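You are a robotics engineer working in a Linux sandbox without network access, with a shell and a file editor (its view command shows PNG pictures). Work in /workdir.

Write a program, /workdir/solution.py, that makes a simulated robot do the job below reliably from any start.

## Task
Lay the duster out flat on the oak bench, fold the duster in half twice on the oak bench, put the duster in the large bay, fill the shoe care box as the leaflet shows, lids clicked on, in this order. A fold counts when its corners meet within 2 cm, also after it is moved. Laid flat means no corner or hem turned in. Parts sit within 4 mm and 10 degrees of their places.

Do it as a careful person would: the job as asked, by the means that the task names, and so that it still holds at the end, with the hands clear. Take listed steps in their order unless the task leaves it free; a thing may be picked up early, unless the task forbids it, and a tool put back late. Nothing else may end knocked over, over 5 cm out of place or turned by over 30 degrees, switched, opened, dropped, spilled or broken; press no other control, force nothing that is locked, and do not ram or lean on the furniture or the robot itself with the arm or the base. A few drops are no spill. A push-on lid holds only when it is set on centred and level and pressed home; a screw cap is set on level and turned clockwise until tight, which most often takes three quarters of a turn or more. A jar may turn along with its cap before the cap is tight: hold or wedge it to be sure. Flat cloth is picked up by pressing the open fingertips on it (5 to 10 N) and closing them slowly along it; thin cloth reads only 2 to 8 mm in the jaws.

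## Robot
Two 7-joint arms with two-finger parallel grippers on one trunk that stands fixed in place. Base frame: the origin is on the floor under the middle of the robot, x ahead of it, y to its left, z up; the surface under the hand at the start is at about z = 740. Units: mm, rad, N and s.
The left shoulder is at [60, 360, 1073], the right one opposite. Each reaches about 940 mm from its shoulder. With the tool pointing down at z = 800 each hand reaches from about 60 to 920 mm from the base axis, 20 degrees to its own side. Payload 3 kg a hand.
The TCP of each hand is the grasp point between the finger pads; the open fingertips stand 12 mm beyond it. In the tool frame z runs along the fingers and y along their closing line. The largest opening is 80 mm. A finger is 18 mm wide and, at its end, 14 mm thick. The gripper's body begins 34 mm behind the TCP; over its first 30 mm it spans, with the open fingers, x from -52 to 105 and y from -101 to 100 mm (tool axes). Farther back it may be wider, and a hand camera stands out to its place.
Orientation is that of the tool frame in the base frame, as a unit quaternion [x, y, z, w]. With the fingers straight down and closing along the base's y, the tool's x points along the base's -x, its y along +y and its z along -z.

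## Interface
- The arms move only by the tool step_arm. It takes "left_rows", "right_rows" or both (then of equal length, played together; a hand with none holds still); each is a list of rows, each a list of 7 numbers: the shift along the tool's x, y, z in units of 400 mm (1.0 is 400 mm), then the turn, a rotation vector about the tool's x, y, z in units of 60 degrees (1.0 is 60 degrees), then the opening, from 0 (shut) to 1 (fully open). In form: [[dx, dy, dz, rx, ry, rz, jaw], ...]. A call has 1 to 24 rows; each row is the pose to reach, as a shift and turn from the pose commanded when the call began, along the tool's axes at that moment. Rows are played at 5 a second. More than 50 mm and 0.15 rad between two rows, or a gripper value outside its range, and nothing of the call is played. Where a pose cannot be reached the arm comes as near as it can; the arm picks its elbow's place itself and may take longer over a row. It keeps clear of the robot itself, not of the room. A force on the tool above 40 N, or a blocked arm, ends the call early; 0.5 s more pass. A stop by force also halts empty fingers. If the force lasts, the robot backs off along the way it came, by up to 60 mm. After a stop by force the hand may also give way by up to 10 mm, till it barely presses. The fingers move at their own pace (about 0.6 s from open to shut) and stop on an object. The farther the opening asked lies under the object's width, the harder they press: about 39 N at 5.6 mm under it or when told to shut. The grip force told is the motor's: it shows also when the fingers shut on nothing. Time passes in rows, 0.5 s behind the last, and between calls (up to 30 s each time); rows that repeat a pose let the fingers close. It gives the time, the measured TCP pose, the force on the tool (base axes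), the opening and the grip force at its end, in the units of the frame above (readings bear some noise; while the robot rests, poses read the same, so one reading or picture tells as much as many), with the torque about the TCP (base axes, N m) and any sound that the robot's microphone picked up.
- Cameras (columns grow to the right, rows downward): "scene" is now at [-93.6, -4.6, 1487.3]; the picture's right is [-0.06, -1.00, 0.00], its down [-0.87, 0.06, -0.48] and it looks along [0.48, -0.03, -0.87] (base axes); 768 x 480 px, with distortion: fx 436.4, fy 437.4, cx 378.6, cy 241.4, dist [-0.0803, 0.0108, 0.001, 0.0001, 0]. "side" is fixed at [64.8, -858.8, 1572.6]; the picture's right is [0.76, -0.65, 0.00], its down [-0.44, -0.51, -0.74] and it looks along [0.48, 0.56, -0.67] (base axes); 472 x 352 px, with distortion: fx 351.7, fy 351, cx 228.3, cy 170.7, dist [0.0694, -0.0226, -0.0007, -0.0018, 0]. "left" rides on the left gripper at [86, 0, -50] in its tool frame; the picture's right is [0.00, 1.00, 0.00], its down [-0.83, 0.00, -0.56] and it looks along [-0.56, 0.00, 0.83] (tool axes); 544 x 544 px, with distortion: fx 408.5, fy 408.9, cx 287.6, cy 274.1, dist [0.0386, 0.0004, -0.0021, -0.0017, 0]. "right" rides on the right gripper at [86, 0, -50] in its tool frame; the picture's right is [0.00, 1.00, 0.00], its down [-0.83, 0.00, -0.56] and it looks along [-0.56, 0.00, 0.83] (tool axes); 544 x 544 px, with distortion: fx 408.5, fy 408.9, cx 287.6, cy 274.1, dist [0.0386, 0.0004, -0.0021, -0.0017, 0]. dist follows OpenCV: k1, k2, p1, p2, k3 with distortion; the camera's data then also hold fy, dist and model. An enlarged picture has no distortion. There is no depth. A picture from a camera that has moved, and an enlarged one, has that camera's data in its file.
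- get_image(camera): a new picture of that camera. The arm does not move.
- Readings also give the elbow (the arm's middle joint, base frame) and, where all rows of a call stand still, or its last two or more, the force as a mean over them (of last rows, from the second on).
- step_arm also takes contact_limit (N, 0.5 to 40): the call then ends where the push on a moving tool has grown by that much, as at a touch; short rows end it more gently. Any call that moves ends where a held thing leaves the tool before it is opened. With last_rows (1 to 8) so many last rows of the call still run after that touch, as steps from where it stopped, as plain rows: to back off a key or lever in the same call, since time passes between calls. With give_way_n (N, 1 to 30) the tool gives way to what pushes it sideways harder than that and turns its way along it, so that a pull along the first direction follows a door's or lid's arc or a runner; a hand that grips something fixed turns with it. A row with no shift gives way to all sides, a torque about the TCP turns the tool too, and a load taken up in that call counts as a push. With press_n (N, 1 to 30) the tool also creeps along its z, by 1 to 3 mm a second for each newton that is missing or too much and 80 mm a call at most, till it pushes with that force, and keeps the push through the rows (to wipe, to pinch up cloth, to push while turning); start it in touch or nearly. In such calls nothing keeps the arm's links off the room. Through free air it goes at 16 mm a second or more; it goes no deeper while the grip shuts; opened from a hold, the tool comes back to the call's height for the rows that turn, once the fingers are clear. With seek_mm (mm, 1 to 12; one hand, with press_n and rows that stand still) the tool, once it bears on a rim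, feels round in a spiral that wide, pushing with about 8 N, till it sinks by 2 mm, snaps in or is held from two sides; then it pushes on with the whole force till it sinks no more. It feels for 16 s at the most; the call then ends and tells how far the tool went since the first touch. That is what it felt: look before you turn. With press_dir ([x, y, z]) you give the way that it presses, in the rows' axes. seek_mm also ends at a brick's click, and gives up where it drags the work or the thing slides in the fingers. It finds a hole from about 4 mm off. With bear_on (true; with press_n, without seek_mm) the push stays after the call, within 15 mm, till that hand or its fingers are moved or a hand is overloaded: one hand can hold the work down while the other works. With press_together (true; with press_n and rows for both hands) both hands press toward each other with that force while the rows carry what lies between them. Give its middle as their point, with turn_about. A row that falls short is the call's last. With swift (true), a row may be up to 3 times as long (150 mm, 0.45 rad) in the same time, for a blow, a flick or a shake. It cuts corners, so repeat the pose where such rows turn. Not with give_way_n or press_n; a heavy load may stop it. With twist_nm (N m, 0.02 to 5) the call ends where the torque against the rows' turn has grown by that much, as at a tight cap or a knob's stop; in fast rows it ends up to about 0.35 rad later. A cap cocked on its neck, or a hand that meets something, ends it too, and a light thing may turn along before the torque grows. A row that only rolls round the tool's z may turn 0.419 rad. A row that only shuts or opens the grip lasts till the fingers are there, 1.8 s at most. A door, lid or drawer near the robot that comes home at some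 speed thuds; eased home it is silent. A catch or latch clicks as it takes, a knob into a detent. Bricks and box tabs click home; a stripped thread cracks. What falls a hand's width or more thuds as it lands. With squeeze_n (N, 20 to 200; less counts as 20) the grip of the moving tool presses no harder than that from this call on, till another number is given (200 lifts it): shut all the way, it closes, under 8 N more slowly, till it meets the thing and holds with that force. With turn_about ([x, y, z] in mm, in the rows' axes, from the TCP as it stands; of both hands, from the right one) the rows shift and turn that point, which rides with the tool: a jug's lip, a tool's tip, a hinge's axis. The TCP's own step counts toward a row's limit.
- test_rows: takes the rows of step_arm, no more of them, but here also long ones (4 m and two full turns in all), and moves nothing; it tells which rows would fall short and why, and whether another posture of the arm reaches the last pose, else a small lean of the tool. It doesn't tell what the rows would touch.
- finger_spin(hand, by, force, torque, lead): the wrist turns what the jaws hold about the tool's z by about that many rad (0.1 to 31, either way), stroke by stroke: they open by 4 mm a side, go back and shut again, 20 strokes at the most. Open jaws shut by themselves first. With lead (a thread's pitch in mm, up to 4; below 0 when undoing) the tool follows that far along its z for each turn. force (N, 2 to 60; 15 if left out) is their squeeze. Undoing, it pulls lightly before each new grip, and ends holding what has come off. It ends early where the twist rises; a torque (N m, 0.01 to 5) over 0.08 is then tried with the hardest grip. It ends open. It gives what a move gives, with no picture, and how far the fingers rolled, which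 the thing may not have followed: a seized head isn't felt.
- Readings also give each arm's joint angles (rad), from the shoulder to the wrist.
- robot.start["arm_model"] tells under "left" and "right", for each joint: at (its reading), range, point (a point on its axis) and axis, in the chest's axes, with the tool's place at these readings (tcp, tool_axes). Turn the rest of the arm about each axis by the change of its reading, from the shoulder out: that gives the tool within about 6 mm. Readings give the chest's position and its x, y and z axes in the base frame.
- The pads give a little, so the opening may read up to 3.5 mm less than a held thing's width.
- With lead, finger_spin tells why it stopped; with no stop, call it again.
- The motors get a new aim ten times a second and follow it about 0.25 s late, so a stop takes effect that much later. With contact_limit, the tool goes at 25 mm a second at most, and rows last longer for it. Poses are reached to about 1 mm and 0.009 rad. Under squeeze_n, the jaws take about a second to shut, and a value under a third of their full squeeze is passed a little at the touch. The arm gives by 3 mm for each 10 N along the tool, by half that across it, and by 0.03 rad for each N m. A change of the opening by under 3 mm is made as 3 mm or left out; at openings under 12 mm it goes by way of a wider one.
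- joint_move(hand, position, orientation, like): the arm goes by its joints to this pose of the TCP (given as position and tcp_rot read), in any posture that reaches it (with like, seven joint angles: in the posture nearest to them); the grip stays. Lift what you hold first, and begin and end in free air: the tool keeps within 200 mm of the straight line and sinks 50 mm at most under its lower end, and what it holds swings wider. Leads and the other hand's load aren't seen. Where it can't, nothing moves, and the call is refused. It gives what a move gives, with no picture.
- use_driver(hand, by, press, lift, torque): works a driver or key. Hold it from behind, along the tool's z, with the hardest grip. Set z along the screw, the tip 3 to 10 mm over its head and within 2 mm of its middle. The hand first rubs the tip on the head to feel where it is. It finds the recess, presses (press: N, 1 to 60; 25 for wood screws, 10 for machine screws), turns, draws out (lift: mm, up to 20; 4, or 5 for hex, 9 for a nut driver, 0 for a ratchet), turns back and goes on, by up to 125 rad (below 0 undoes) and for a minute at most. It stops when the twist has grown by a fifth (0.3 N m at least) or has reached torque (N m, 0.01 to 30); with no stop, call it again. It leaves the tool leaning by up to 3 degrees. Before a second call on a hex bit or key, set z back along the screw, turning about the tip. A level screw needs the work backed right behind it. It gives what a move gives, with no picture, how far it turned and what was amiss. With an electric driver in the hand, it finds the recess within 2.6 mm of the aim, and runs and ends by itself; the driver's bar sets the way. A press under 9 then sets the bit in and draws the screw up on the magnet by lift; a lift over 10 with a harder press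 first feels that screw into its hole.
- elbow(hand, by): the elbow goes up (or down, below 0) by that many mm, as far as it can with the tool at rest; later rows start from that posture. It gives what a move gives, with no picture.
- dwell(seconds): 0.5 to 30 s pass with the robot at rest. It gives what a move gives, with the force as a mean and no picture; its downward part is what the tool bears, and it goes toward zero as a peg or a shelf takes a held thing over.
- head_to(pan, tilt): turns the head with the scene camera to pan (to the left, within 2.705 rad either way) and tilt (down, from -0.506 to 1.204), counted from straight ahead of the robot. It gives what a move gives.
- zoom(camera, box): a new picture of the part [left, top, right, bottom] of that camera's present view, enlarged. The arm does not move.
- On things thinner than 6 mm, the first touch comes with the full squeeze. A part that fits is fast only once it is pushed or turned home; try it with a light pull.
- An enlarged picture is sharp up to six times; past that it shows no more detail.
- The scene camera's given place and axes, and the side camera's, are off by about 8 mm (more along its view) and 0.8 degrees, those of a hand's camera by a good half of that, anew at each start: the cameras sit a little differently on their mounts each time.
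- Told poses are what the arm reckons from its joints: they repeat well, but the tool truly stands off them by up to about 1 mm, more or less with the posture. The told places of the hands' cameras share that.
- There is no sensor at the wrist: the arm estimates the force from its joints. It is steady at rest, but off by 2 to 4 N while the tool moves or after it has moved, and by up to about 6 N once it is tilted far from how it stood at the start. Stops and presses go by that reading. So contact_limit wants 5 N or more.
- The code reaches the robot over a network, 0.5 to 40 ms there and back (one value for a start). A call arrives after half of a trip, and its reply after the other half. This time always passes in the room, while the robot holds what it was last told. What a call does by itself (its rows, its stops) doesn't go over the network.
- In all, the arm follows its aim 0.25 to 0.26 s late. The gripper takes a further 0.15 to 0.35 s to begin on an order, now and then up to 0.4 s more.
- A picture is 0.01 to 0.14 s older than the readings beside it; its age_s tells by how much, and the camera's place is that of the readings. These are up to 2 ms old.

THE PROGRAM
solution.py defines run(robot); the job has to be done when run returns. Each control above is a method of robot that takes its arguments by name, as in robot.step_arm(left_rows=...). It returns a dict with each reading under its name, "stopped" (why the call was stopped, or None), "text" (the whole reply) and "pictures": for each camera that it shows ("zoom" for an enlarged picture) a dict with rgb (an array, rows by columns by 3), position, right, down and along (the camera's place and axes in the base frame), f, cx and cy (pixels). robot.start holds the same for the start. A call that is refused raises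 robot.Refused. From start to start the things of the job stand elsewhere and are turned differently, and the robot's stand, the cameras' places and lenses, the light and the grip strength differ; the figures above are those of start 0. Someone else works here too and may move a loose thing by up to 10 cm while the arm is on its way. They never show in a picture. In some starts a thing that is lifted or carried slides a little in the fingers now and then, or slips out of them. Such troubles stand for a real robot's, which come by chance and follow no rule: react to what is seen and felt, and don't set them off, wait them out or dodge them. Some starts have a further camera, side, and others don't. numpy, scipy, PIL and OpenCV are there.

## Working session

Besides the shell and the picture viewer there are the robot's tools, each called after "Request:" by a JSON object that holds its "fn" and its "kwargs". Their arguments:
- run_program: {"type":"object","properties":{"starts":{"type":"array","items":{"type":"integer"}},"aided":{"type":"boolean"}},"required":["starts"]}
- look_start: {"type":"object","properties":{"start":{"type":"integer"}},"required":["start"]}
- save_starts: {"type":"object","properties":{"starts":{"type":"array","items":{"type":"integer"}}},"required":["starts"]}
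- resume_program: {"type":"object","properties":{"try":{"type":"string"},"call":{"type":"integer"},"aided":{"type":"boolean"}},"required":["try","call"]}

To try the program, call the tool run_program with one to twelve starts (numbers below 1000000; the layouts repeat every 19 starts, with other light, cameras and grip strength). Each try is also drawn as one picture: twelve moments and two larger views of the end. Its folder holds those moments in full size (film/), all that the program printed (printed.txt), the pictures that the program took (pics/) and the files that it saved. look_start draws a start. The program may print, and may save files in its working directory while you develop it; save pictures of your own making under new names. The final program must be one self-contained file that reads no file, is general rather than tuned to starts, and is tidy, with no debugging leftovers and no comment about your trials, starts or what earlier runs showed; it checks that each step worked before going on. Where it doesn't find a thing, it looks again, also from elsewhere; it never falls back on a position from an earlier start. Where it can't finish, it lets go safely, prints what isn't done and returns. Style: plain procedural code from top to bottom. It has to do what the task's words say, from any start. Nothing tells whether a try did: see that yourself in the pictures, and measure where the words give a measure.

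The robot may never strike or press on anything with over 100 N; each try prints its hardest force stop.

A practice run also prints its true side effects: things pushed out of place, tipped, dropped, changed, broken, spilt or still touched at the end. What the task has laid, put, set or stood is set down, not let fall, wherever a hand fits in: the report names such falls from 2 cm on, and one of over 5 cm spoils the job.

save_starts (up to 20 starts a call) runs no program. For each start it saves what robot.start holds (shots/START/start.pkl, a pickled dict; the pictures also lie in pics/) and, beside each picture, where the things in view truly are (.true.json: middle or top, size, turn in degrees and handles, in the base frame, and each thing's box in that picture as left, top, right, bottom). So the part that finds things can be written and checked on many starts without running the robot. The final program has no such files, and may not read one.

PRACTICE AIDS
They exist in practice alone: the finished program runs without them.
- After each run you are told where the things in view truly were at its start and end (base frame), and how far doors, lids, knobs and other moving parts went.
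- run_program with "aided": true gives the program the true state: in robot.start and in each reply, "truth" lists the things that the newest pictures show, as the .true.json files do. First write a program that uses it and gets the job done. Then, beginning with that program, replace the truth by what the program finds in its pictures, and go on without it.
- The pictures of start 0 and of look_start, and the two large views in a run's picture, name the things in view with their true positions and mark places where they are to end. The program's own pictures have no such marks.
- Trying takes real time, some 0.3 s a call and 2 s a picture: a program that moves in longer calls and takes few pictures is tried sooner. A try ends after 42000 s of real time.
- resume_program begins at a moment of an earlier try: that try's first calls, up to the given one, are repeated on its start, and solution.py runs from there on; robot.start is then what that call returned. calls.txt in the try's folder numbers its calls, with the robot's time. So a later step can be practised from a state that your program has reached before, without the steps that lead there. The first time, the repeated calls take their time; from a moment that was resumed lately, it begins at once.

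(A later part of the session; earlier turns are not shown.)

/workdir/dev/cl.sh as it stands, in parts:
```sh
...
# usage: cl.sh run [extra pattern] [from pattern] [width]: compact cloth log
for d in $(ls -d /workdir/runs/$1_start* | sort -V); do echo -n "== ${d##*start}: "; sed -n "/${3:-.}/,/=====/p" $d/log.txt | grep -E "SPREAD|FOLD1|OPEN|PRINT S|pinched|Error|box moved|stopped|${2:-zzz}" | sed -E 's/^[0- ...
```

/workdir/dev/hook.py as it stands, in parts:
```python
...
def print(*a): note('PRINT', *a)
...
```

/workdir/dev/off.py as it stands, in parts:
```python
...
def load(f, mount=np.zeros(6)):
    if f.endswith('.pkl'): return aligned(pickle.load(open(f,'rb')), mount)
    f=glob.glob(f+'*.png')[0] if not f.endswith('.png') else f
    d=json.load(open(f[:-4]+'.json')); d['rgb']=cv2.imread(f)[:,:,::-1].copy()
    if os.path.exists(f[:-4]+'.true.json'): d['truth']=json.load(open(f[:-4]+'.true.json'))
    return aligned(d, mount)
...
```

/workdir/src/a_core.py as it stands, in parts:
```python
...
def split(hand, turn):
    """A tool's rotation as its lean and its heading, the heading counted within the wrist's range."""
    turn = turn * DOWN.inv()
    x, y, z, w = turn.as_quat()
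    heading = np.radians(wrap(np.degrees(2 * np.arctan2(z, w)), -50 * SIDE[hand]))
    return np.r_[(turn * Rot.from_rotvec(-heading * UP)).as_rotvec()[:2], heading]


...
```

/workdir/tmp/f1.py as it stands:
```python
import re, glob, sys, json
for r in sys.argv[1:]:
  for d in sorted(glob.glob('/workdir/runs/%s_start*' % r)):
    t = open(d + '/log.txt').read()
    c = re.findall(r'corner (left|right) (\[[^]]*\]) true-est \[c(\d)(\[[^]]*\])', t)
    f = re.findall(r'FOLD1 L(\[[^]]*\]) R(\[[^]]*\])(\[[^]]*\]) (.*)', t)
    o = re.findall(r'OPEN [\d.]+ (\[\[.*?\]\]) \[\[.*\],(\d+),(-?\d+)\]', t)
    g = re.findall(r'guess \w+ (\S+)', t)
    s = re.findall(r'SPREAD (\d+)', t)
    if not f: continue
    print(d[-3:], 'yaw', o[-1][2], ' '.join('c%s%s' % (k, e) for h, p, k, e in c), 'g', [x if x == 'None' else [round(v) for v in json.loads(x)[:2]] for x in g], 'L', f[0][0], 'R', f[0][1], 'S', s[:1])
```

```bash
cd /workdir; python3 tmp/f1.py 065; sed -n '12,60p' runs/065_start427/log.txt | cut -c1-200; for d in runs/065_start*; do echo -n "${d: -3} "; grep -E "M true|pressing|^[0-9|]* \[[0-9.]*,[0-9.]*\]$" $d/log.txt | sed 's/^[0-9]*|[0-9]* //' | tr '\n' ' '; tail -1 $d/log.txt; done
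```

```text
418 yaw 1 c1[4,0,-1] c2[1,-4,6] c0[1,-1,-1] c3[-3,-2,-1] g ['None', [7, -7]] L [-11,-3,16] R [-2,7,5] S ['31']
419 yaw 1 c1[1,-1,-1] c2[3,-4,4] c0[0,-4,-1] c3[1,-2,-1] g [[-7, 3], [7, -2]] L [-14,6,12] R [4,4,0] S ['32']
420 yaw -1 c1[1,-2,-1] c2[2,-3,6] c0[0,-3,-1] c3[-1,1,-1] g [[-7, 7], [10, 0]] L [-12,2,12] R [-1,0,2] S ['14']
421 yaw 1 c1[5,-2,-1] c2[1,-4,4] c0[3,-5,-1] c3[-2,-2,-1] g [[-4, -1], [6, -4]] L [-15,6,12] R [3,4,0] S ['14']
422 yaw 0 c1[5,-3,-1] c2[0,-3,5] c0[2,-4,-1] c3[0,1,-1] g [[-4, 3], [3, 0]] L [-14,6,13] R [-4,0,3] S ['21']
423 yaw 1 c1[1,-2,-1] c2[1,-1,5] c0[0,-2,-1] c3[0,0,-1] g [[2, 0], [6, -5]] L [-12,6,13] R [2,1,1] S ['14']
424 yaw 0 c1[4,-3,-1] c2[1,-2,6] c0[2,-5,-1] c3[-3,1,-1] g [[-5, -3], [-5, -8]] L [-14,5,12] R [-6,-3,3] S ['20']
425 yaw -1 c1[3,-2,-1] c2[0,-3,5] c0[1,-5,-1] c3[-3,0,-1] g [[-5, 1], [1, -3]] L [-17,3,12] R [0,2,2] S ['18']
427 yaw 1 c3[8,-4,-1] c0[2,-2,-1] c2[1,3,3] c1[1,-2,-1] g [[-7, -2], [4, -4]] L [4,-5,-14] R [8,3,-14] S ['24']
430 yaw 1 c1[0,-4,-1] c2[0,-1,6] c0[0,-2,1] c3[0,4,-1] g [[-1, 4], [2, 1]] L [-9,1,11] R [-2,-3,1] S ['21']
25|34 mount [3.6,-0.98,1.9] [2.9,-3.9,-5.4] 11 err 1.6
27|34 spot brush [60]
27|34 spot dauber [65,65]
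27|34 found [609.2,-295.1,740.0,-30.6] [black,brown,cream] [black,cream] {('tin', 'black'): [536.4, 334.4, 765.8, 0.0], ('tin', 'brown'): [544.2, 484.1, 766.2, 0.0], ('tin', 'cream'): [540.2, 409.4, 7
31|46 corner tip [3.7,148.7,131.4,-168.9] [1.9,136.2] [550.4,-21.1,758.6] true-est [c0[4,-6,-2]]
34|49 pinched [[left,[540.8,-15.5,756.1],2.5]]
40|57 corner tip [1.4,116.5,67.3,166.7] [1.9,116.0] [518.8,-23.4,742.0] true-est [c3[-1,-2,-1]]
43|62 pinched [[right,[516.1,-4.2,753.6],2.5]]
46|69 span 255.2
57|90 OPEN 0.72 [[635,177,746],[485,104,741],[340,-41,746],[624,-97,741]] None
57|90 OPEN 0.72 [[635,177,746],[485,104,741],[340,-41,746],[624,-97,741]] None
61|97 corner tip [1.0,138.8,94.2,-170.2] [2.8,135.6] [623.3,-97.4,742.0] true-est [c3[1,0,-1]]
64|100 pinched [[left,[614.9,-90.1,753.4],2.5]]
72|110 corner tip [0.45,63.8,17.2,109.0] [1.9,64.5] [456.1,-103.0,749.9] true-est [c2[1,0,-2]]
75|115 pinched [[right,[468.6,-89.2,753.8],1.8]]
78|122 span 227.2
89|137 OPEN 0.81 [[355,84,747],[346,-83,741],[635,-92,743],[620,137,762]] [[287,250,298,229],15,1]
89|137 OPEN 0.81 [[355,84,747],[346,-83,741],[635,-92,743],[620,137,762]] [[284,246,296,226],16,2]
93|143 corner tip [0.23,132.2,80.8,178.2] [1.6,134.9] [634.0,-89.2,745.0] true-est [c2[1,-3,-2]]
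96|147 pinched [[left,[627.1,-81.0,753.3],1.8]]
104|156 corner tip [1.5,75.6,30.5,122.6] [2.2,74.6] [480.7,-90.1,743.3] true-est [c1[1,0,-2]]
107|160 pinched [[right,[489.3,-74.6,753.6],2.2]]
110|168 span 259.0
121|184 OPEN 0.98 [[331,-116,741],[623,-103,741],[613,181,751],[336,176,741]] [[299,287,285,297],7,1]
123|188 corner left [328.2,179.8,742.0] true-est [c3[8,-4,-1]]
124|188 corner right [328.8,-113.8,742.0] true-est [c0[2,-2,-1]]
127|192 pinched [[left,[340.0,164.9,754.0],2.2],[right,[340.1,-98.8,753.4],2.2]]
130|196 corner left [602.5,180.7,742.0] true-est [c2[1,3,3]]
130|196 guess left [-7.0,-1.7,0.00]
131|196 corner right [605.2,-103.5,742.0] true-est [c1[1,-2,-1]]
131|196 guess right [3.7,-4.5,0.00]
133|197 F arc left top [36,-275,1] bottom [2,-280,8]
134|197 F arc right top [50,276,5] bottom [-3,276,9]
137|200 F open left top [34,-274,1] bottom [10,-267,23]
138|200 F open right top [53,276,5] bottom [-2,276,8]
141|204 pin right 755.5 6.3
144|207 F wiped left top [36,-273,1] bottom [20,-269,19]
148|213 pin left 755.2 5.4
151|215 F wiped right top [54,278,4] bottom [46,274,18]
156|220 FOLD1 L[4,-5,-14] R[8,3,-14][755,758] [[156,289,145,297],8,-3]
159|228 slide from 754.1 7.8 -86.5
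163|239 untwisted right [-0.01,-0.27,-0.03,2.3,-0.01,1.1,-0.03]
166|239 FOLD1 L[-4,-5,-14] R[4,-8,-14][755,758] [[295,145,296,149],6,0]
166|239 M true-est 1.9
169|246 pressing [[755.3,7.6],[755.9,8.9]]
173|256 pinched [[left,[477.9,92.7,764.9],4.3],[right,[479.0,-12.6,765.4],5.8]]
176|262 hang [T[-1,-7,43],3[24,-14,58],2[-28,-5,54],B[-10,-17,44]]
176|262 [4.3,5.4]
181|276 untwisted left [-0.02,-0.27,-0.02,2.3,-0.01,1.1,-0.04]
418 M true-est 0.18 pressing [[755.4,5.7],[756.2,7.4]] [4.0,4.0] 148|209 END real 1529.8
419 M true-est 1.2 pressing [[755.8,7.9],[756.5,5.7]] [4.4,4.8] 155|227 END real 1574.7
420 M true-est 1.9 pressing [[755.9,7.6],[756.2,7.4]] [3.6,3.8] 141|204 END real 1528.2
421 M true-est 1.4 pressing [[755.1,5.8],[756.1,8.5]] [4.5,4.8] 146|211 END real 1415.1
422 M true-est 2.2 pressing [[755.4,8.1],[755.9,5.2]] [4.8,4.5] 146|211 END real 1641.8
423 M true-est 2.4 pressing [[755.5,7.6],[756.5,6.9]] [3.8,4.8] 143|210 END real 1562.9
424 M true-est 0.64 pressing [[755.4,7.4],[756.1,7.0]] [3.6,4.6] 147|210 END real 1585.3
425 M true-est 2.4 pressing [[755.6,3.8],[756.5,7.0]] [4.2,4.4] 147|224 END real 1689.8
427 M true-est 1.9 pressing [[755.3,7.6],[755.9,8.9]] [4.3,5.4] 209|312 END real 2293.2
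429 64|99 END real 694.1
430 M true-est 1.2 pressing [[755.4,9.0],[756.4,6.4]] [3.6,4.5] 162|246 END real 1690.5
433 77|115 END real 710.0
```

```bash
cd /workdir; cat > tmp/f4.py <<'E'
import re, glob, sys, pickle, numpy as np
for r in sys.argv[1:]:
  for d in sorted(glob.glob('/workdir/runs/%s_start*' % r)):
    t = open(d + '/log.txt').read()
    g = re.findall(r'(\d+)\|\d+ guess', t); f = re.findall(r'(\d+)\|\d+ F (\w+) (\w+)', t); c = re.findall(r'(\d+)\|\d+ corner (?:left|right) (\[[^]]*\])', t)
    if not f: continue
    def T(k):
        p = pickle.load(open(glob.glob(d + '/my_%03d?.pkl' % int(k))[0], 'rb'))
        return np.array([x for x in p['truth'] if x['name'] == 'duster'][0]['own_corners']), p
    a, _ = T(c[0][0]); b, pb = T(g[0]); e, pe = T(f[0][0]); w, _ = T(f[-1][0])
    print(d[-3:], 'c0 x: flat %.0f mid %+.0f end %+.0f wiped %+.0f' % (a[0, 0], b[0, 0] - a[0, 0], e[0, 0] - b[0, 0], w[0, 0] - e[0, 0]), '| c3: flat %.0f mid %+.0f end %+.0f wiped %+.0f' % (a[3, 0], b[3, 0] - a[3, 0], e[3, 0] - b[3, 0], w[3, 0] - e[3, 0]),
      '| len L %.0f R %.0f' % (np.linalg.norm((a[0] - a[1])[:2]), np.linalg.norm((a[3] - a[2])[:2])), 'est', [x[1] for x in c[2:]], 'hand', e[1, :2], e[2, :2])
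E
python3 tmp/f4.py 065
```

```text
418 c0 x: flat 581 mid -12 end +6 wiped +5 | c3: flat 577 mid -19 end -10 wiped -1 | len L 291 R 290 est ['[567.6,149.2,742.0]', '[560.8,-137.3,742.0]'] hand [527. 145.] [ 527. -134.]
419 c0 x: flat 678 mid -12 end +6 wiped +0 | c3: flat 679 mid -19 end +3 wiped +1 | len L 291 R 291 est ['[666.0,35.3,742.0]', '[658.6,-251.6,742.0]'] hand [631.  37.] [ 626. -250.]
420 c0 x: flat 680 mid -13 end +5 wiped +1 | c3: flat 673 mid -25 end -2 wiped +2 | len L 291 R 292 est ['[667.2,179.9,742.0]', '[649.0,-111.6,742.0]'] hand [633. 180.] [ 616. -108.]
421 c0 x: flat 679 mid -14 end +4 wiped +0 | c3: flat 677 mid -20 end -3 wiped +2 | len L 290 R 290 est ['[661.9,139.9,742.0]', '[658.6,-151.0,742.0]'] hand [628. 140.] [ 624. -150.]
422 c0 x: flat 627 mid -14 end +3 wiped +1 | c3: flat 627 mid -20 end -2 wiped +2 | len L 288 R 294 est ['[610.7,166.6,742.0]', '[606.8,-125.4,742.0]'] hand [577. 166.] [ 574. -122.]
423 c0 x: flat 633 mid -20 end +3 wiped +1 | c3: flat 629 mid -18 end -6 wiped +3 | len L 292 R 289 est ['[613.1,187.7,742.0]', '[610.9,-101.7,742.0]'] hand [579. 190.] [577. -99.]
424 c0 x: flat 577 mid -13 end +3 wiped +1 | c3: flat 573 mid -14 end +10 wiped +1 | len L 290 R 293 est ['[561.7,192.2,742.0]', '[561.9,-99.4,742.0]'] hand [528. 192.] [528. -98.]
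425 c0 x: flat 580 mid -13 end +5 wiped +0 | c3: flat 572 mid -20 end -2 wiped +0 | len L 291 R 292 est ['[565.7,154.3,742.0]', '[555.3,-138.5,742.0]'] hand [531. 153.] [ 522. -133.]
427 c0 x: flat 331 mid +200 end +40 wiped +35 | c3: flat 336 mid +185 end +48 wiped +48 | len L 292 R 277 est ['[602.5,180.7,742.0]', '[605.2,-103.5,742.0]'] hand [ 605. -103.] [621. 181.]
430 c0 x: flat 573 mid -17 end +1 wiped +1 | c3: flat 574 mid -18 end -2 wiped +3 | len L 292 R 291 est ['[556.5,26.6,742.0]', '[556.5,-268.2,742.0]'] hand [521.  25.] [ 523. -264.]
433 c0 x: flat 711 mid -15 end +4 wiped +0 | c3: flat 706 mid -13 end -5 wiped +1 | len L 292 R 291 est ['[694.9,178.2,742.0]', '[695.1,-112.1,742.0]'] hand [661. 179.] [ 661. -113.]
```

```bash
cd /workdir; cat > tmp/f5.py <<'E'
import re, glob, sys, json, numpy as np
np.set_printoptions(linewidth=200, suppress=True, precision=2)
X, Y, Z, N = [], [], [], []
for r in sys.argv[1:]:
  for d in sorted(glob.glob('/workdir/runs/%s_start*' % r)):
    t = open(d + '/log.txt').read()
    f = re.findall(r'FOLD1 L(\[[^]]*\]) R(\[[^]]*\])', t); s = re.findall(r'\d SPREAD (\d+)/\d+(\[\[.*?\]\])', t); b = re.findall(r'bay SPREAD (\d+)/\d+(\[\[.*?\]\])', t)
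    m = re.findall(r'true-est (\S+)\n.*?pressing', t, re.S); m = re.findall(r' M .*true-est (\S+)', t); o = re.findall(r'\d \[([\d.]+),([\d.]+)\]\n', t)
    yaw = re.findall(r'FOLD1.*,(-?\d+)\]\n', t); pin = re.findall(r'pinched \[\[right,\S*,([\d.]+)\]\]', t)
    if not f or not s or not b or '427' in d: continue
    L, R = map(json.loads, f[-1]); S = np.array(json.loads(s[0][1])); B = np.array(json.loads(b[-1][1]))
    skew = S[0, 1] / 2 - (S[1, 1] + S[2, 1]) / 2
    print(d[-3:], 'L', L, 'R', R, 'e', m[0], 'yaw', yaw[-1], 'open', o[0], '| bench', s[0][0], S[:, :2].tolist(), 'skew', skew, '| bay', b[-1][0], (B - S)[:, :2].tolist(), pin[-1])
    X.append([1, L[0], L[1], R[0], R[1]]); Y.append(S[:, :2].ravel()); Z.append(B[:, :2].ravel())
X, Y, Z = map(np.array, (X, Y, Z))
for W in (Y, Z):
    c = np.linalg.lstsq(X, W, rcond=None)[0]; print('rows 1 Lx Ly Rx Ry; cols Tx Ty Bx By 2x 2y'); print(c); print('res', (W - X @ c).std(0))
print(X.mean(0), X.std(0))
E
python3 tmp/f5.py 063 064 065
```

```text
380 L [4, 8, 12] R [0, -4, 1] e -0.45 yaw 0 open ('4.0', '4.2') | bench 11 [[-10, 1], [-2, -1], [0, 5]] skew -1.5 | bay 16 [[1, -1], [-9, -3], [2, 1]] 1.9
382 L [-1, 6, 12] R [-2, 2, 1] e 2.1 yaw 1 open ('4.0', '4.6') | bench 20 [[-18, -8], [-9, -8], [-8, -9]] skew 4.5 | bay 10 [[9, 5], [2, 2], [1, 3]] 3.1
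383 L [6, 6, 13] R [0, -3, 1] e 2.4 yaw 0 open ('4.0', '5.9') | bench 12 [[-3, -4], [2, 1], [5, 5]] skew -5.0 | bay 6 [[4, 2], [0, -1], [-2, -3]] 3.3
384 L [1, 9, 12] R [-2, 0, 2] e 0.70 yaw 0 open ('4.0', '4.4') | bench 12 [[-3, 2], [7, 1], [6, 3]] skew -1.0 | bay 7 [[2, 1], [-5, 1], [-4, 0]] 3.2
385 L [5, 4, 11] R [3, -10, 0] e 1.4 yaw 0 open ('3.7', '4.6') | bench 34 [[1, -1], [12, -4], [28, 19]] skew -8.0 | bay 43 [[1, 1], [-12, -4], [1, 5]] 1.9
386 L [3, 7, 12] R [-2, -4, 3] e -1.3 yaw 0 open ('4.1', '4.6') | bench 13 [[-5, 0], [4, 2], [5, 7]] skew -4.5 | bay 6 [[5, 1], [-2, -1], [-3, -1]] 2.9
387 L [-7, 1, 13] R [-9, -1, 0] e 1.0 yaw 0 open ('4.2', '3.9') | bench 22 [[-18, -6], [-4, -2], [2, 4]] skew -4.0 | bay 21 [[3, 1], [-12, -6], [0, 0]] 1.9
389 L [-8, -1, 15] R [-9, -1, 0] e 3.7 yaw 2 open ('3.6', '6.6') | bench 24 [[-16, -7], [4, 3], [4, 7]] skew -8.5 | bay 21 [[3, 1], [-18, -9], [-2, -1]] 2.0
391 L [3, 7, 12] R [0, -3, 0] e 1.4 yaw 0 open ('3.8', '5.0') | bench 12 [[-7, -3], [1, 1], [3, 4]] skew -4.0 | bay 6 [[7, 2], [-3, 0], [-2, -1]] 3.2
392 L [1, 6, 12] R [-1, 1, 2] e 2.1 yaw 0 open ('4.0', '3.8') | bench 20 [[-15, -6], [-6, -2], [1, 5]] skew -4.5 | bay 9 [[9, 5], [2, 1], [0, -2]] 3.5
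395 L [4, 5, 12] R [5, -15, 0] e 0.81 yaw 0 open ('3.2', '4.6') | bench 21 [[2, 1], [11, -2], [16, 14]] skew -5.5 | bay 26 [[-1, 1], [-13, -1], [-1, 2]] 2.1
399 L [5, 8, 13] R [-1, -5, 0] e 2.4 yaw 0 open ('4.9', '4.6') | bench 13 [[-5, -1], [1, 3], [4, 8]] skew -6.0 | bay 9 [[3, 1], [0, 0], [-1, -1]] 2.8
400 L [0, 3, 10] R [-1, -4, 4] e 9.5 yaw 7 open ('4.7', '4.7') | bench 25 [[-11, -7], [-3, 0], [3, 14]] skew -10.5 | bay 24 [[3, 1], [-18, 2], [-20, 1]] 3.1
402 L [-4, 1, 13] R [-6, -1, 1] e 3.1 yaw 0 open ('3.8', '4.6') | bench 18 [[-16, -7], [-5, -13], [-1, -6]] skew 6.0 | bay 24 [[2, -1], [-13, -3], [0, 0]] 2.1
404 L [-6, 3, 13] R [-9, -1, 0] e 2.4 yaw 2 open ('4.7', '4.0') | bench 30 [[-25, -8], [-3, -3], [3, 5]] skew -5.0 | bay 27 [[3, -1], [-18, -6], [-3, -1]] 1.9
405 L [2, 6, 12] R [-1, -4, 0] e 0.60 yaw 0 open ('3.6', '4.2') | bench 16 [[-9, -1], [-2, 4], [0, 11]] skew -8.0 | bay 16 [[-1, 0], [-7, -4], [1, -1]] 2.0
406 L [-4, 6, 12] R [0, -3, 1] e 0.93 yaw -1 open ('3.8', '4.9') | bench 17 [[-16, -6], [-10, -11], [-11, -10]] skew 7.5 | bay 13 [[13, 3], [4, 1], [4, 0]] 2.8
408 L [1, 7, 13] R [-4, -4, 0] e 1.7 yaw 0 open ('3.6', '4.4') | bench 17 [[-15, -6], [-5, -5], [-2, 4]] skew -2.5 | bay 18 [[1, 1], [-9, -3], [1, 0]] 1.9
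410 L [1, 7, 12] R [-2, -2, 1] e 0.47 yaw 0 open ('4.1', '4.4') | bench 9 [[-5, 0], [1, 1], [3, 3]] skew -2.0 | bay 5 [[3, 0], [-1, -1], [-2, -1]] 3.0
411 L [3, 7, 12] R [2, -5, 0] e 0.77 yaw 0 open ('3.0', '3.7') | bench 21 [[-6, 0], [-4, -5], [8, 11]] skew -3.0 | bay 33 [[0, -1], [-12, -14], [-4, -4]] 3.6
414 L [0, 12, 17] R [-3, 0, 1] e 2.3 yaw 0 open ('4.1', '4.8') | bench 13 [[-11, -6], [-2, -6], [-4, -5]] skew 2.5 | bay 7 [[8, 5], [1, 2], [2, 2]] 3.0
418 L [-4, 11, 16] R [6, 2, 5] e 0.18 yaw 0 open ('4.0', '4.0') | bench 31 [[-8, 15], [-9, -16], [4, -10]] skew 20.5 | bay 31 [[-1, -2], [-10, 0], [-3, 4]] 2.0
419 L [5, 14, 13] R [4, -4, 0] e 1.2 yaw -1 open ('4.4', '4.8') | bench 32 [[-7, 14], [-3, -18], [7, -11]] skew 21.5 | bay 24 [[7, -5], [-1, 3], [-5, 2]] 3.0
420 L [2, 13, 12] R [0, 2, 2] e 1.9 yaw 0 open ('3.6', '3.8') | bench 14 [[-11, -1], [-2, -2], [3, 2]] skew -0.5 | bay 7 [[7, 3], [1, 0], [-2, -2]] 3.2
421 L [6, 16, 12] R [4, -2, 0] e 1.4 yaw -1 open ('4.5', '4.8') | bench 14 [[-2, 6], [-1, -7], [10, 1]] skew 6.0 | bay 18 [[1, -1], [-7, -2], [-2, -2]] 2.1
422 L [4, 14, 13] R [0, 3, 3] e 2.2 yaw 0 open ('4.8', '4.5') | bench 21 [[-3, 10], [-5, -11], [1, -7]] skew 14.0 | bay 17 [[5, -1], [-1, 5], [-3, 2]] 2.8
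423 L [4, 11, 13] R [1, -1, 1] e 2.4 yaw 0 open ('3.8', '4.8') | bench 14 [[-6, -1], [-4, 0], [5, 7]] skew -4.0 | bay 7 [[4, 2], [0, 1], [-3, -1]] 2.9
424 L [4, 13, 13] R [-2, 5, 3] e 0.64 yaw 0 open ('3.6', '4.6') | bench 20 [[-5, 12], [2, -5], [3, -6]] skew 11.5 | bay 16 [[6, 1], [-4, 2], [-3, 4]] 3.6
425 L [3, 17, 12] R [1, 1, 2] e 2.4 yaw 0 open ('4.2', '4.4') | bench 18 [[-7, 15], [2, -1], [5, 4]] skew 6.0 | bay 21 [[-3, -2], [-18, -4], [-4, 1]] 2.0
430 L [1, 8, 11] R [-3, 2, 1] e 1.2 yaw 0 open ('3.6', '4.5') | bench 21 [[-17, -5], [-13, -8], [1, 6]] skew -1.5 | bay 25 [[2, 0], [-6, 0], [0, 1]] 1.8
rows 1 Lx Ly Rx Ry; cols Tx Ty Bx By 2x 2y
[[-10.55  -7.64  -6.48  -3.8    2.49   4.95]
 [  0.82  -0.41   0.46   0.95   0.42   1.07]
 [  0.04   1.08   0.25  -0.32  -0.09  -0.7 ]
 [  0.52   0.67  -0.59  -0.94   0.27  -0.55]
 [ -0.3   -0.03  -0.95  -0.23  -0.74  -0.8 ]]
res [3.51 4.17 4.29 4.42 5.19 5.24]
rows 1 Lx Ly Rx Ry; cols Tx Ty Bx By 2x 2y
[[-4.62 -4.45 -8.93 -4.17 -1.59  5.19]
 [ 0.92 -0.23  1.35  1.21  0.3   0.88]
 [-0.16  0.8  -0.09 -0.34  0.13 -0.64]
 [ 0.59  0.69 -0.25 -0.67  0.03 -0.34]
 [ 0.11  0.19 -0.04  0.2  -0.95 -0.78]]
res [4.12 3.06 6.18 4.93 5.81 5.2 ]
[ 1.    1.13  7.83 -1.03 -1.97] [0.   3.81 4.4  3.71 3.86]
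```

```bash
cd /workdir; cat dev/pics.py; cat tmp/z.py | head -30; for r in 055 056 058 059 061; do for d in runs/${r}_start*; do if [ $(grep -c "pinched \[\[right" $d/log.txt) -gt 2 ]; then echo "${d: -12} $(grep -E "SPREAD|pinched \[\[right" $d/log.txt | tail -n +2 | sed -E 's/^[0-9]*\|[0-9]* //; s/pinched \[\[right,\[[^]]*\],/P/; s/ z7.*//; s/SPREAD //' | uniq | tr '\n' ' ' | cut -c1-330)"; fi; done; done
```

```text
# usage: pics.py px cols run_start:name,name ...   (names like 045l; a bare letter or * pattern is globbed)
exec(open('/workdir/dev/off.py').read())
W, cols = int(sys.argv[1]), int(sys.argv[2]); ims = []
for arg in sys.argv[3:]:
    d, names = arg.split(':'); run, k = d.split('_'); fs = sorted(glob.glob(f'runs/{run}_start{k}/my_*.pkl'))
    sel = []
    for n in names.split(','):
        if '~' in n: a, b = n.split('~'); sel += fs[int(a or 0):int(b) if b else None]
        else: sel.append(fs[int(n)] if int(n) < len(fs) else None)
    for f in sel:
        if f is None: ims.append(np.zeros((W, W, 3), np.uint8)); continue
        p = load(f); t = things(p, 'duster') if p.get('truth') else []; im = p['rgb'][:, :, ::-1].copy()
        if im.shape[0] != im.shape[1]:
            if t:
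                uv = project(p, np.array(t[0]['own_corners'] + t[0]['corners'])); (x0, y0), (x1, y1) = uv.min(0), uv.max(0)
                s = int(max(x1 - x0, y1 - y0) + 60); im = cv2.getRectSubPix(im, (s, s), (float(x0 + x1) / 2, float(y0 + y1) / 2))
            else: im = im[:, 144:624]
        im = cv2.resize(im, (W, W), interpolation=cv2.INTER_AREA if im.shape[0] > W else cv2.INTER_CUBIC)
        cv2.putText(im, f'{k}:{fs.index(f)}:{f[-8:-4]}', (3, 14), 0, 0.5, (255, 255, 0), 1, cv2.LINE_AA); ims.append(im)
mont('tmp/m.png', ims, cols, W)
exec(open('/workdir/dev/off.py').read())
import re
run = sys.argv[1]; ims = []
for k in sys.argv[3:]:
    log = open(f'runs/{run}_start{k}/log.txt').read()
    for tag in sys.argv[2].split(','):
        m = (list(re.finditer(r'^(\d+)\|\d+ ' + tag, log, re.M)) or [None])[int(os.environ.get('K', -1))]
        fs = glob.glob(f'runs/{run}_start{k}/my_{int(m.group(1)):03d}[rl].pkl') if m else []
        im = load(fs[0])['rgb'][335:544, 190:386, ::-1].copy() if fs else np.zeros((209, 196, 3), np.uint8)
        im = cv2.resize(im, None, fx=1.3, fy=1.3, interpolation=cv2.INTER_CUBIC)
        im = (255 * (im / 255.0) ** 0.6).astype(np.uint8)
        cv2.putText(im, k + tag[-1], (3, 14), 0, 0.5, (255, 255, 0), 1, cv2.LINE_AA); ims.append(im)
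cv2.imwrite('tmp/m.png', np.vstack([np.hstack(ims[i:i + 6]) for i in range(0, len(ims), 6)]))
055_start254 34/34[[7,-34,-4],[4,-31,-4],[8,-16,-3]] 37/37[[8,-36,3],[3,-29,-3],[11,-15,-2]] P1.9]] 36/36[[4,-36,4],[2,-29,-3],[11,-15,-2]] P1.9]] bay 37/35[[-4,-35,9],[1,-28,-3],[14,-13,1]] 
055_start258 23/23[[1,-3,1],[-22,-8,0],[-3,-1,0]] 24/24[[1,-3,2],[-22,-8,0],[-3,-2,0]] P3.9]] 21/21[[-5,-6,3],[-19,-8,-1],[-2,-1,-1]] P2.0]] bay 22/22[[-19,-12,4],[-16,-9,-1],[-1,-3,-1]] 
055_start259 17/17[[1,-5,0],[-11,3,0],[4,12,0]] 18/18[[0,-5,0],[-12,3,0],[3,12,0]] P4.1]] 17/17[[0,-5,1],[-10,2,0],[3,12,0]] P4.3]] bay 14/14[[1,-4,2],[3,4,0],[5,10,3]] 
055_start262 29/28[[1,-2,4],[-25,-12,-1],[-3,-2,-1]] 28/28[[1,-3,4],[-25,-11,-1],[-2,-2,-1]] P3.0]] 22/22[[0,-3,4],[-20,-9,-2],[-1,-2,-2]] 23/23[[-1,-3,4],[-22,-8,-1],[-2,-1,-1]] P4.5]] bay 14/14[[-10,-7,4],[-13,-3,-3],[1,-1,-1]] 
058_start285 21/21[[-6,-11,1],[-9,-18,-2],[-10,-17,0]] P3.6]] 20/20[[-5,-12,0],[-7,-19,-2],[-8,-18,0]] 20/20[[-6,-11,0],[-9,-18,-2],[-9,-17,0]] P2.9]] bay 16/16[[-3,-11,-1],[-3,-15,-3],[-5,-15,-1]] 
058_start286 15/15[[-9,-12,-1],[-8,-10,-4],[-3,-8,-2]] P0.00]] P2.1]] 41/40[[-35,-21,-6],[-6,-12,-6],[-1,-10,-3]] 42/41[[-35,-23,-6],[-6,-11,-6],[-1,-9,-3]] P2.1]] bay 49/48[[-38,-30,-6],[-5,-16,-6],[0,-13,-2]] 
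058_start287 21/21[[-2,-8,0],[-12,-13,-2],[-14,-16,-1]] P3.3]] 18/18[[-3,-8,0],[-9,-12,-2],[-9,-15,0]] 18/18[[-2,-9,1],[-9,-14,-2],[-11,-14,0]] P2.6]] P3.5]] bay 14/14[[-1,-6,-1],[-3,-11,-5],[-6,-12,-2]] 
058_start288 25/25[[-20,-15,-3],[-8,-5,-3],[-4,-6,-2]] P0.00]] 25/25[[-20,-15,-3],[-8,-5,-3],[-4,-6,-2]] 25/25[[-20,-16,-3],[-8,-4,-3],[-5,-6,-2]] P0.00]] 25/25[[-20,-16,-3],[-8,-4,-3],[-5,-6,-2]] P0.00]] 25/25[[-20,-16,-3],[-8,-4,-3],[-5,-6,-2]] P0.00]] 25/25[[-20,-16,-3],[-8,-4,-3],[-5,-6,-2]] 
058_start289 40/40[[-11,-21,2],[-26,-30,0],[-19,-29,1]] P3.1]] 37/37[[-12,-24,3],[-13,-35,-1],[-7,-33,1]] P2.0]] bay 52/52[[-35,-39,-1],[-1,-38,-4],[0,-37,-1]] 
058_start290 P2.0]] P2.2]] 21/9[[3,-1,1],[5,7,3],[7,4,19]] P2.0]] 21/7[[3,-1,1],[4,6,3],[1,5,20]] 21/8[[4,0,1],[5,6,3],[3,6,20]] P2.0]] bay 20/9[[1,-2,1],[0,5,5],[-3,5,19]] 
058_start291 19/18[[-1,-6,0],[-13,-13,-3],[-3,-9,-1]] P3.2]] 19/18[[-1,-6,0],[-13,-13,-3],[-3,-9,-1]] 18/18[[-1,-7,0],[-13,-13,-3],[-2,-9,-1]] P3.2]] bay 11/10[[0,-6,-1],[-3,-10,-4],[-2,-9,-2]] 
058_start292 17/16[[-6,-9,3],[-7,8,-1],[-5,4,0]] P1.8]] P2.4]] 16/15[[-14,-5,4],[-4,2,-3],[-1,-1,-2]] 17/16[[-15,-7,4],[-4,2,-3],[-1,0,-2]] P0.00]] 17/16[[-14,-8,3],[-4,2,-3],[-1,-1,-2]] P0.00]] 16/16[[-13,-8,3],[-4,2,-3],[0,-1,-2]] P0.00]] 16/16[[-13,-8,3],[-4,2,-3],[0,-1,-2]] 
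058_start296 23/22[[-13,-18,4],[-11,-13,-2],[-4,-9,-2]] P0.00]] 23/22[[-13,-18,4],[-11,-13,-2],[-4,-9,-2]] 22/21[[-13,-16,5],[-11,-13,-2],[-3,-10,-2]] 21/21[[-13,-16,4],[-11,-12,-2],[-4,-8,-2]] P0.00]] 21/21[[-13,-16,4],[-11,-12,-2],[-4,-8,-2]] P0.00]] 21/21[[-13,-16,4],[-11,-12,-2],[-4,-8,-2]] P0.00]] 21/21[[-13,-16,4],[-11,-12,-2],[-4,-8,-
058_start300 23/23[[-14,-8,0],[-22,5,0],[-22,4,2]] P2.0]] 30/30[[-26,-13,0],[-23,4,0],[-22,3,2]] 28/28[[-25,-13,0],[-22,3,0],[-21,3,2]] P2.0]] bay 35/35[[-30,-18,0],[-22,-1,0],[-23,-1,1]] 
059_start304 30/30[[-1,-5,1],[-21,-21,-2],[-2,-18,-2]] 28/28[[-1,-6,1],[-20,-20,-2],[-2,-18,-2]] P2.0]] P2.1]] bay 26/26[[-12,-12,3],[-15,-21,-2],[-1,-18,-2]] 
059_start306 34/34[[-6,-10,4],[-21,-27,-1],[-4,-25,-1]] 34/34[[-6,-9,3],[-22,-26,-1],[-4,-24,-1]] P2.0]] bay 30/30[[-14,-15,3],[-17,-25,-1],[-1,-24,-1]] 
059_start307 15/15[[-11,-10,4],[-9,-5,-2],[-3,-3,-1]] 15/14[[-11,-9,3],[-9,-5,-2],[-2,-3,-2]] P0.00]] 18/18[[-15,-9,2],[-9,-5,-2],[-3,-2,-1]] 
059_start308 28/28[[-14,-13,0],[-23,-17,-1],[-5,-8,-1]] 29/29[[-15,-13,0],[-24,-17,-1],[-6,-8,-1]] P2.1]] P2.0]] bay 26/25[[-20,-16,2],[-17,-14,-2],[-3,-7,-2]] 
059_start309 24/24[[-12,-17,1],[-19,-15,-1],[-5,-7,-1]] 24/24[[-13,-16,0],[-19,-15,-1],[-5,-6,-1]] P1.9]] P2.1]] bay 29/29[[-19,-22,0],[-17,-14,-2],[-3,-7,-2]] 
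059_start310 28/28[[-6,-18,-2],[-20,-20,-2],[-1,-7,-2]] 28/28[[-6,-19,-2],[-18,-21,-2],[0,-8,-2]] P2.0]] bay 32/31[[-20,-24,-3],[-15,-18,-3],[0,-7,-3]] 
061_start345 32/32[[-6,0,0],[4,8,-3],[18,20,-3]] 32/32[[-6,-2,0],[3,8,-3],[16,20,-3]] P2.2]] P2.0]] P2.2]] bay 32/32[[-12,0,1],[0,7,-2],[15,17,0]] 
061_start347 16/16[[-9,1,3],[-15,0,-1],[-15,5,1]] 16/16[[-10,1,3],[-15,-1,-1],[-15,5,1]] P1.8]] P2.1]] bay 24/23[[-23,-1,3],[-18,-2,-2],[-20,3,0]] 
061_start348 17/17[[-10,-1,1],[-10,13,-2],[-12,4,-2]] 18/17[[-9,-1,1],[-11,14,-2],[-12,5,-2]] P2.0]] P3.3]] bay 20/20[[-20,-1,1],[-4,8,-3],[-14,5,-1]] 
061_start349 15/15[[-15,-4,0],[-9,-2,-4],[-6,2,-3]] 15/15[[-14,-4,0],[-9,-2,-4],[-6,2,-3]] P1.8]] P2.9]] bay 20/20[[-16,-5,-2],[4,-2,-6],[0,3,-4]] 
061_start351 37/37[[-15,-14,-2],[-18,-32,-5],[-11,-8,-5]] 38/38[[-13,-14,-1],[-18,-33,-4],[-11,-9,-4]] P1.9]] P2.2]] P3.3]] bay 34/33[[-24,-13,-3],[-3,-33,-8],[-2,-6,-6]] 
061_start357 P0.00]] 
```

```bash
cd /workdir; cat > tmp/z2.py <<'E'
exec(open('/workdir/dev/off.py').read())
import re
ims = []
for a in sys.argv[1:]:
    run, k = a.split('_')
    log = open(f'runs/{run}_start{k}/log.txt').read()
    m = re.search(r'^(\d+)\|\d+ spine.*\n(?:.*\n)*?.*pinched \[\[right,\S*,([\d.]+)\]\]', log, re.M)
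    im = load(glob.glob(f'runs/{run}_start{k}/my_{int(m.group(1)):03d}r.pkl')[0])['rgb'][60:400, 170:470, ::-1].copy()
    im = (255 * (im / 255.0) ** 0.8).astype(np.uint8)
    cv2.putText(im, k + ' ' + m.group(2), (3, 14), 0, 0.5, (255, 255, 0), 1, cv2.LINE_AA); ims.append(im)
cv2.imwrite('tmp/m.png', np.vstack([np.hstack(ims[i:i + 4]) for i in range(0, len(ims), 4)]))
E
python3 tmp/z2.py 065_420 065_423 065_424 065_419 065_421 065_425 065_430 065_418
```

```text
(no output)
```

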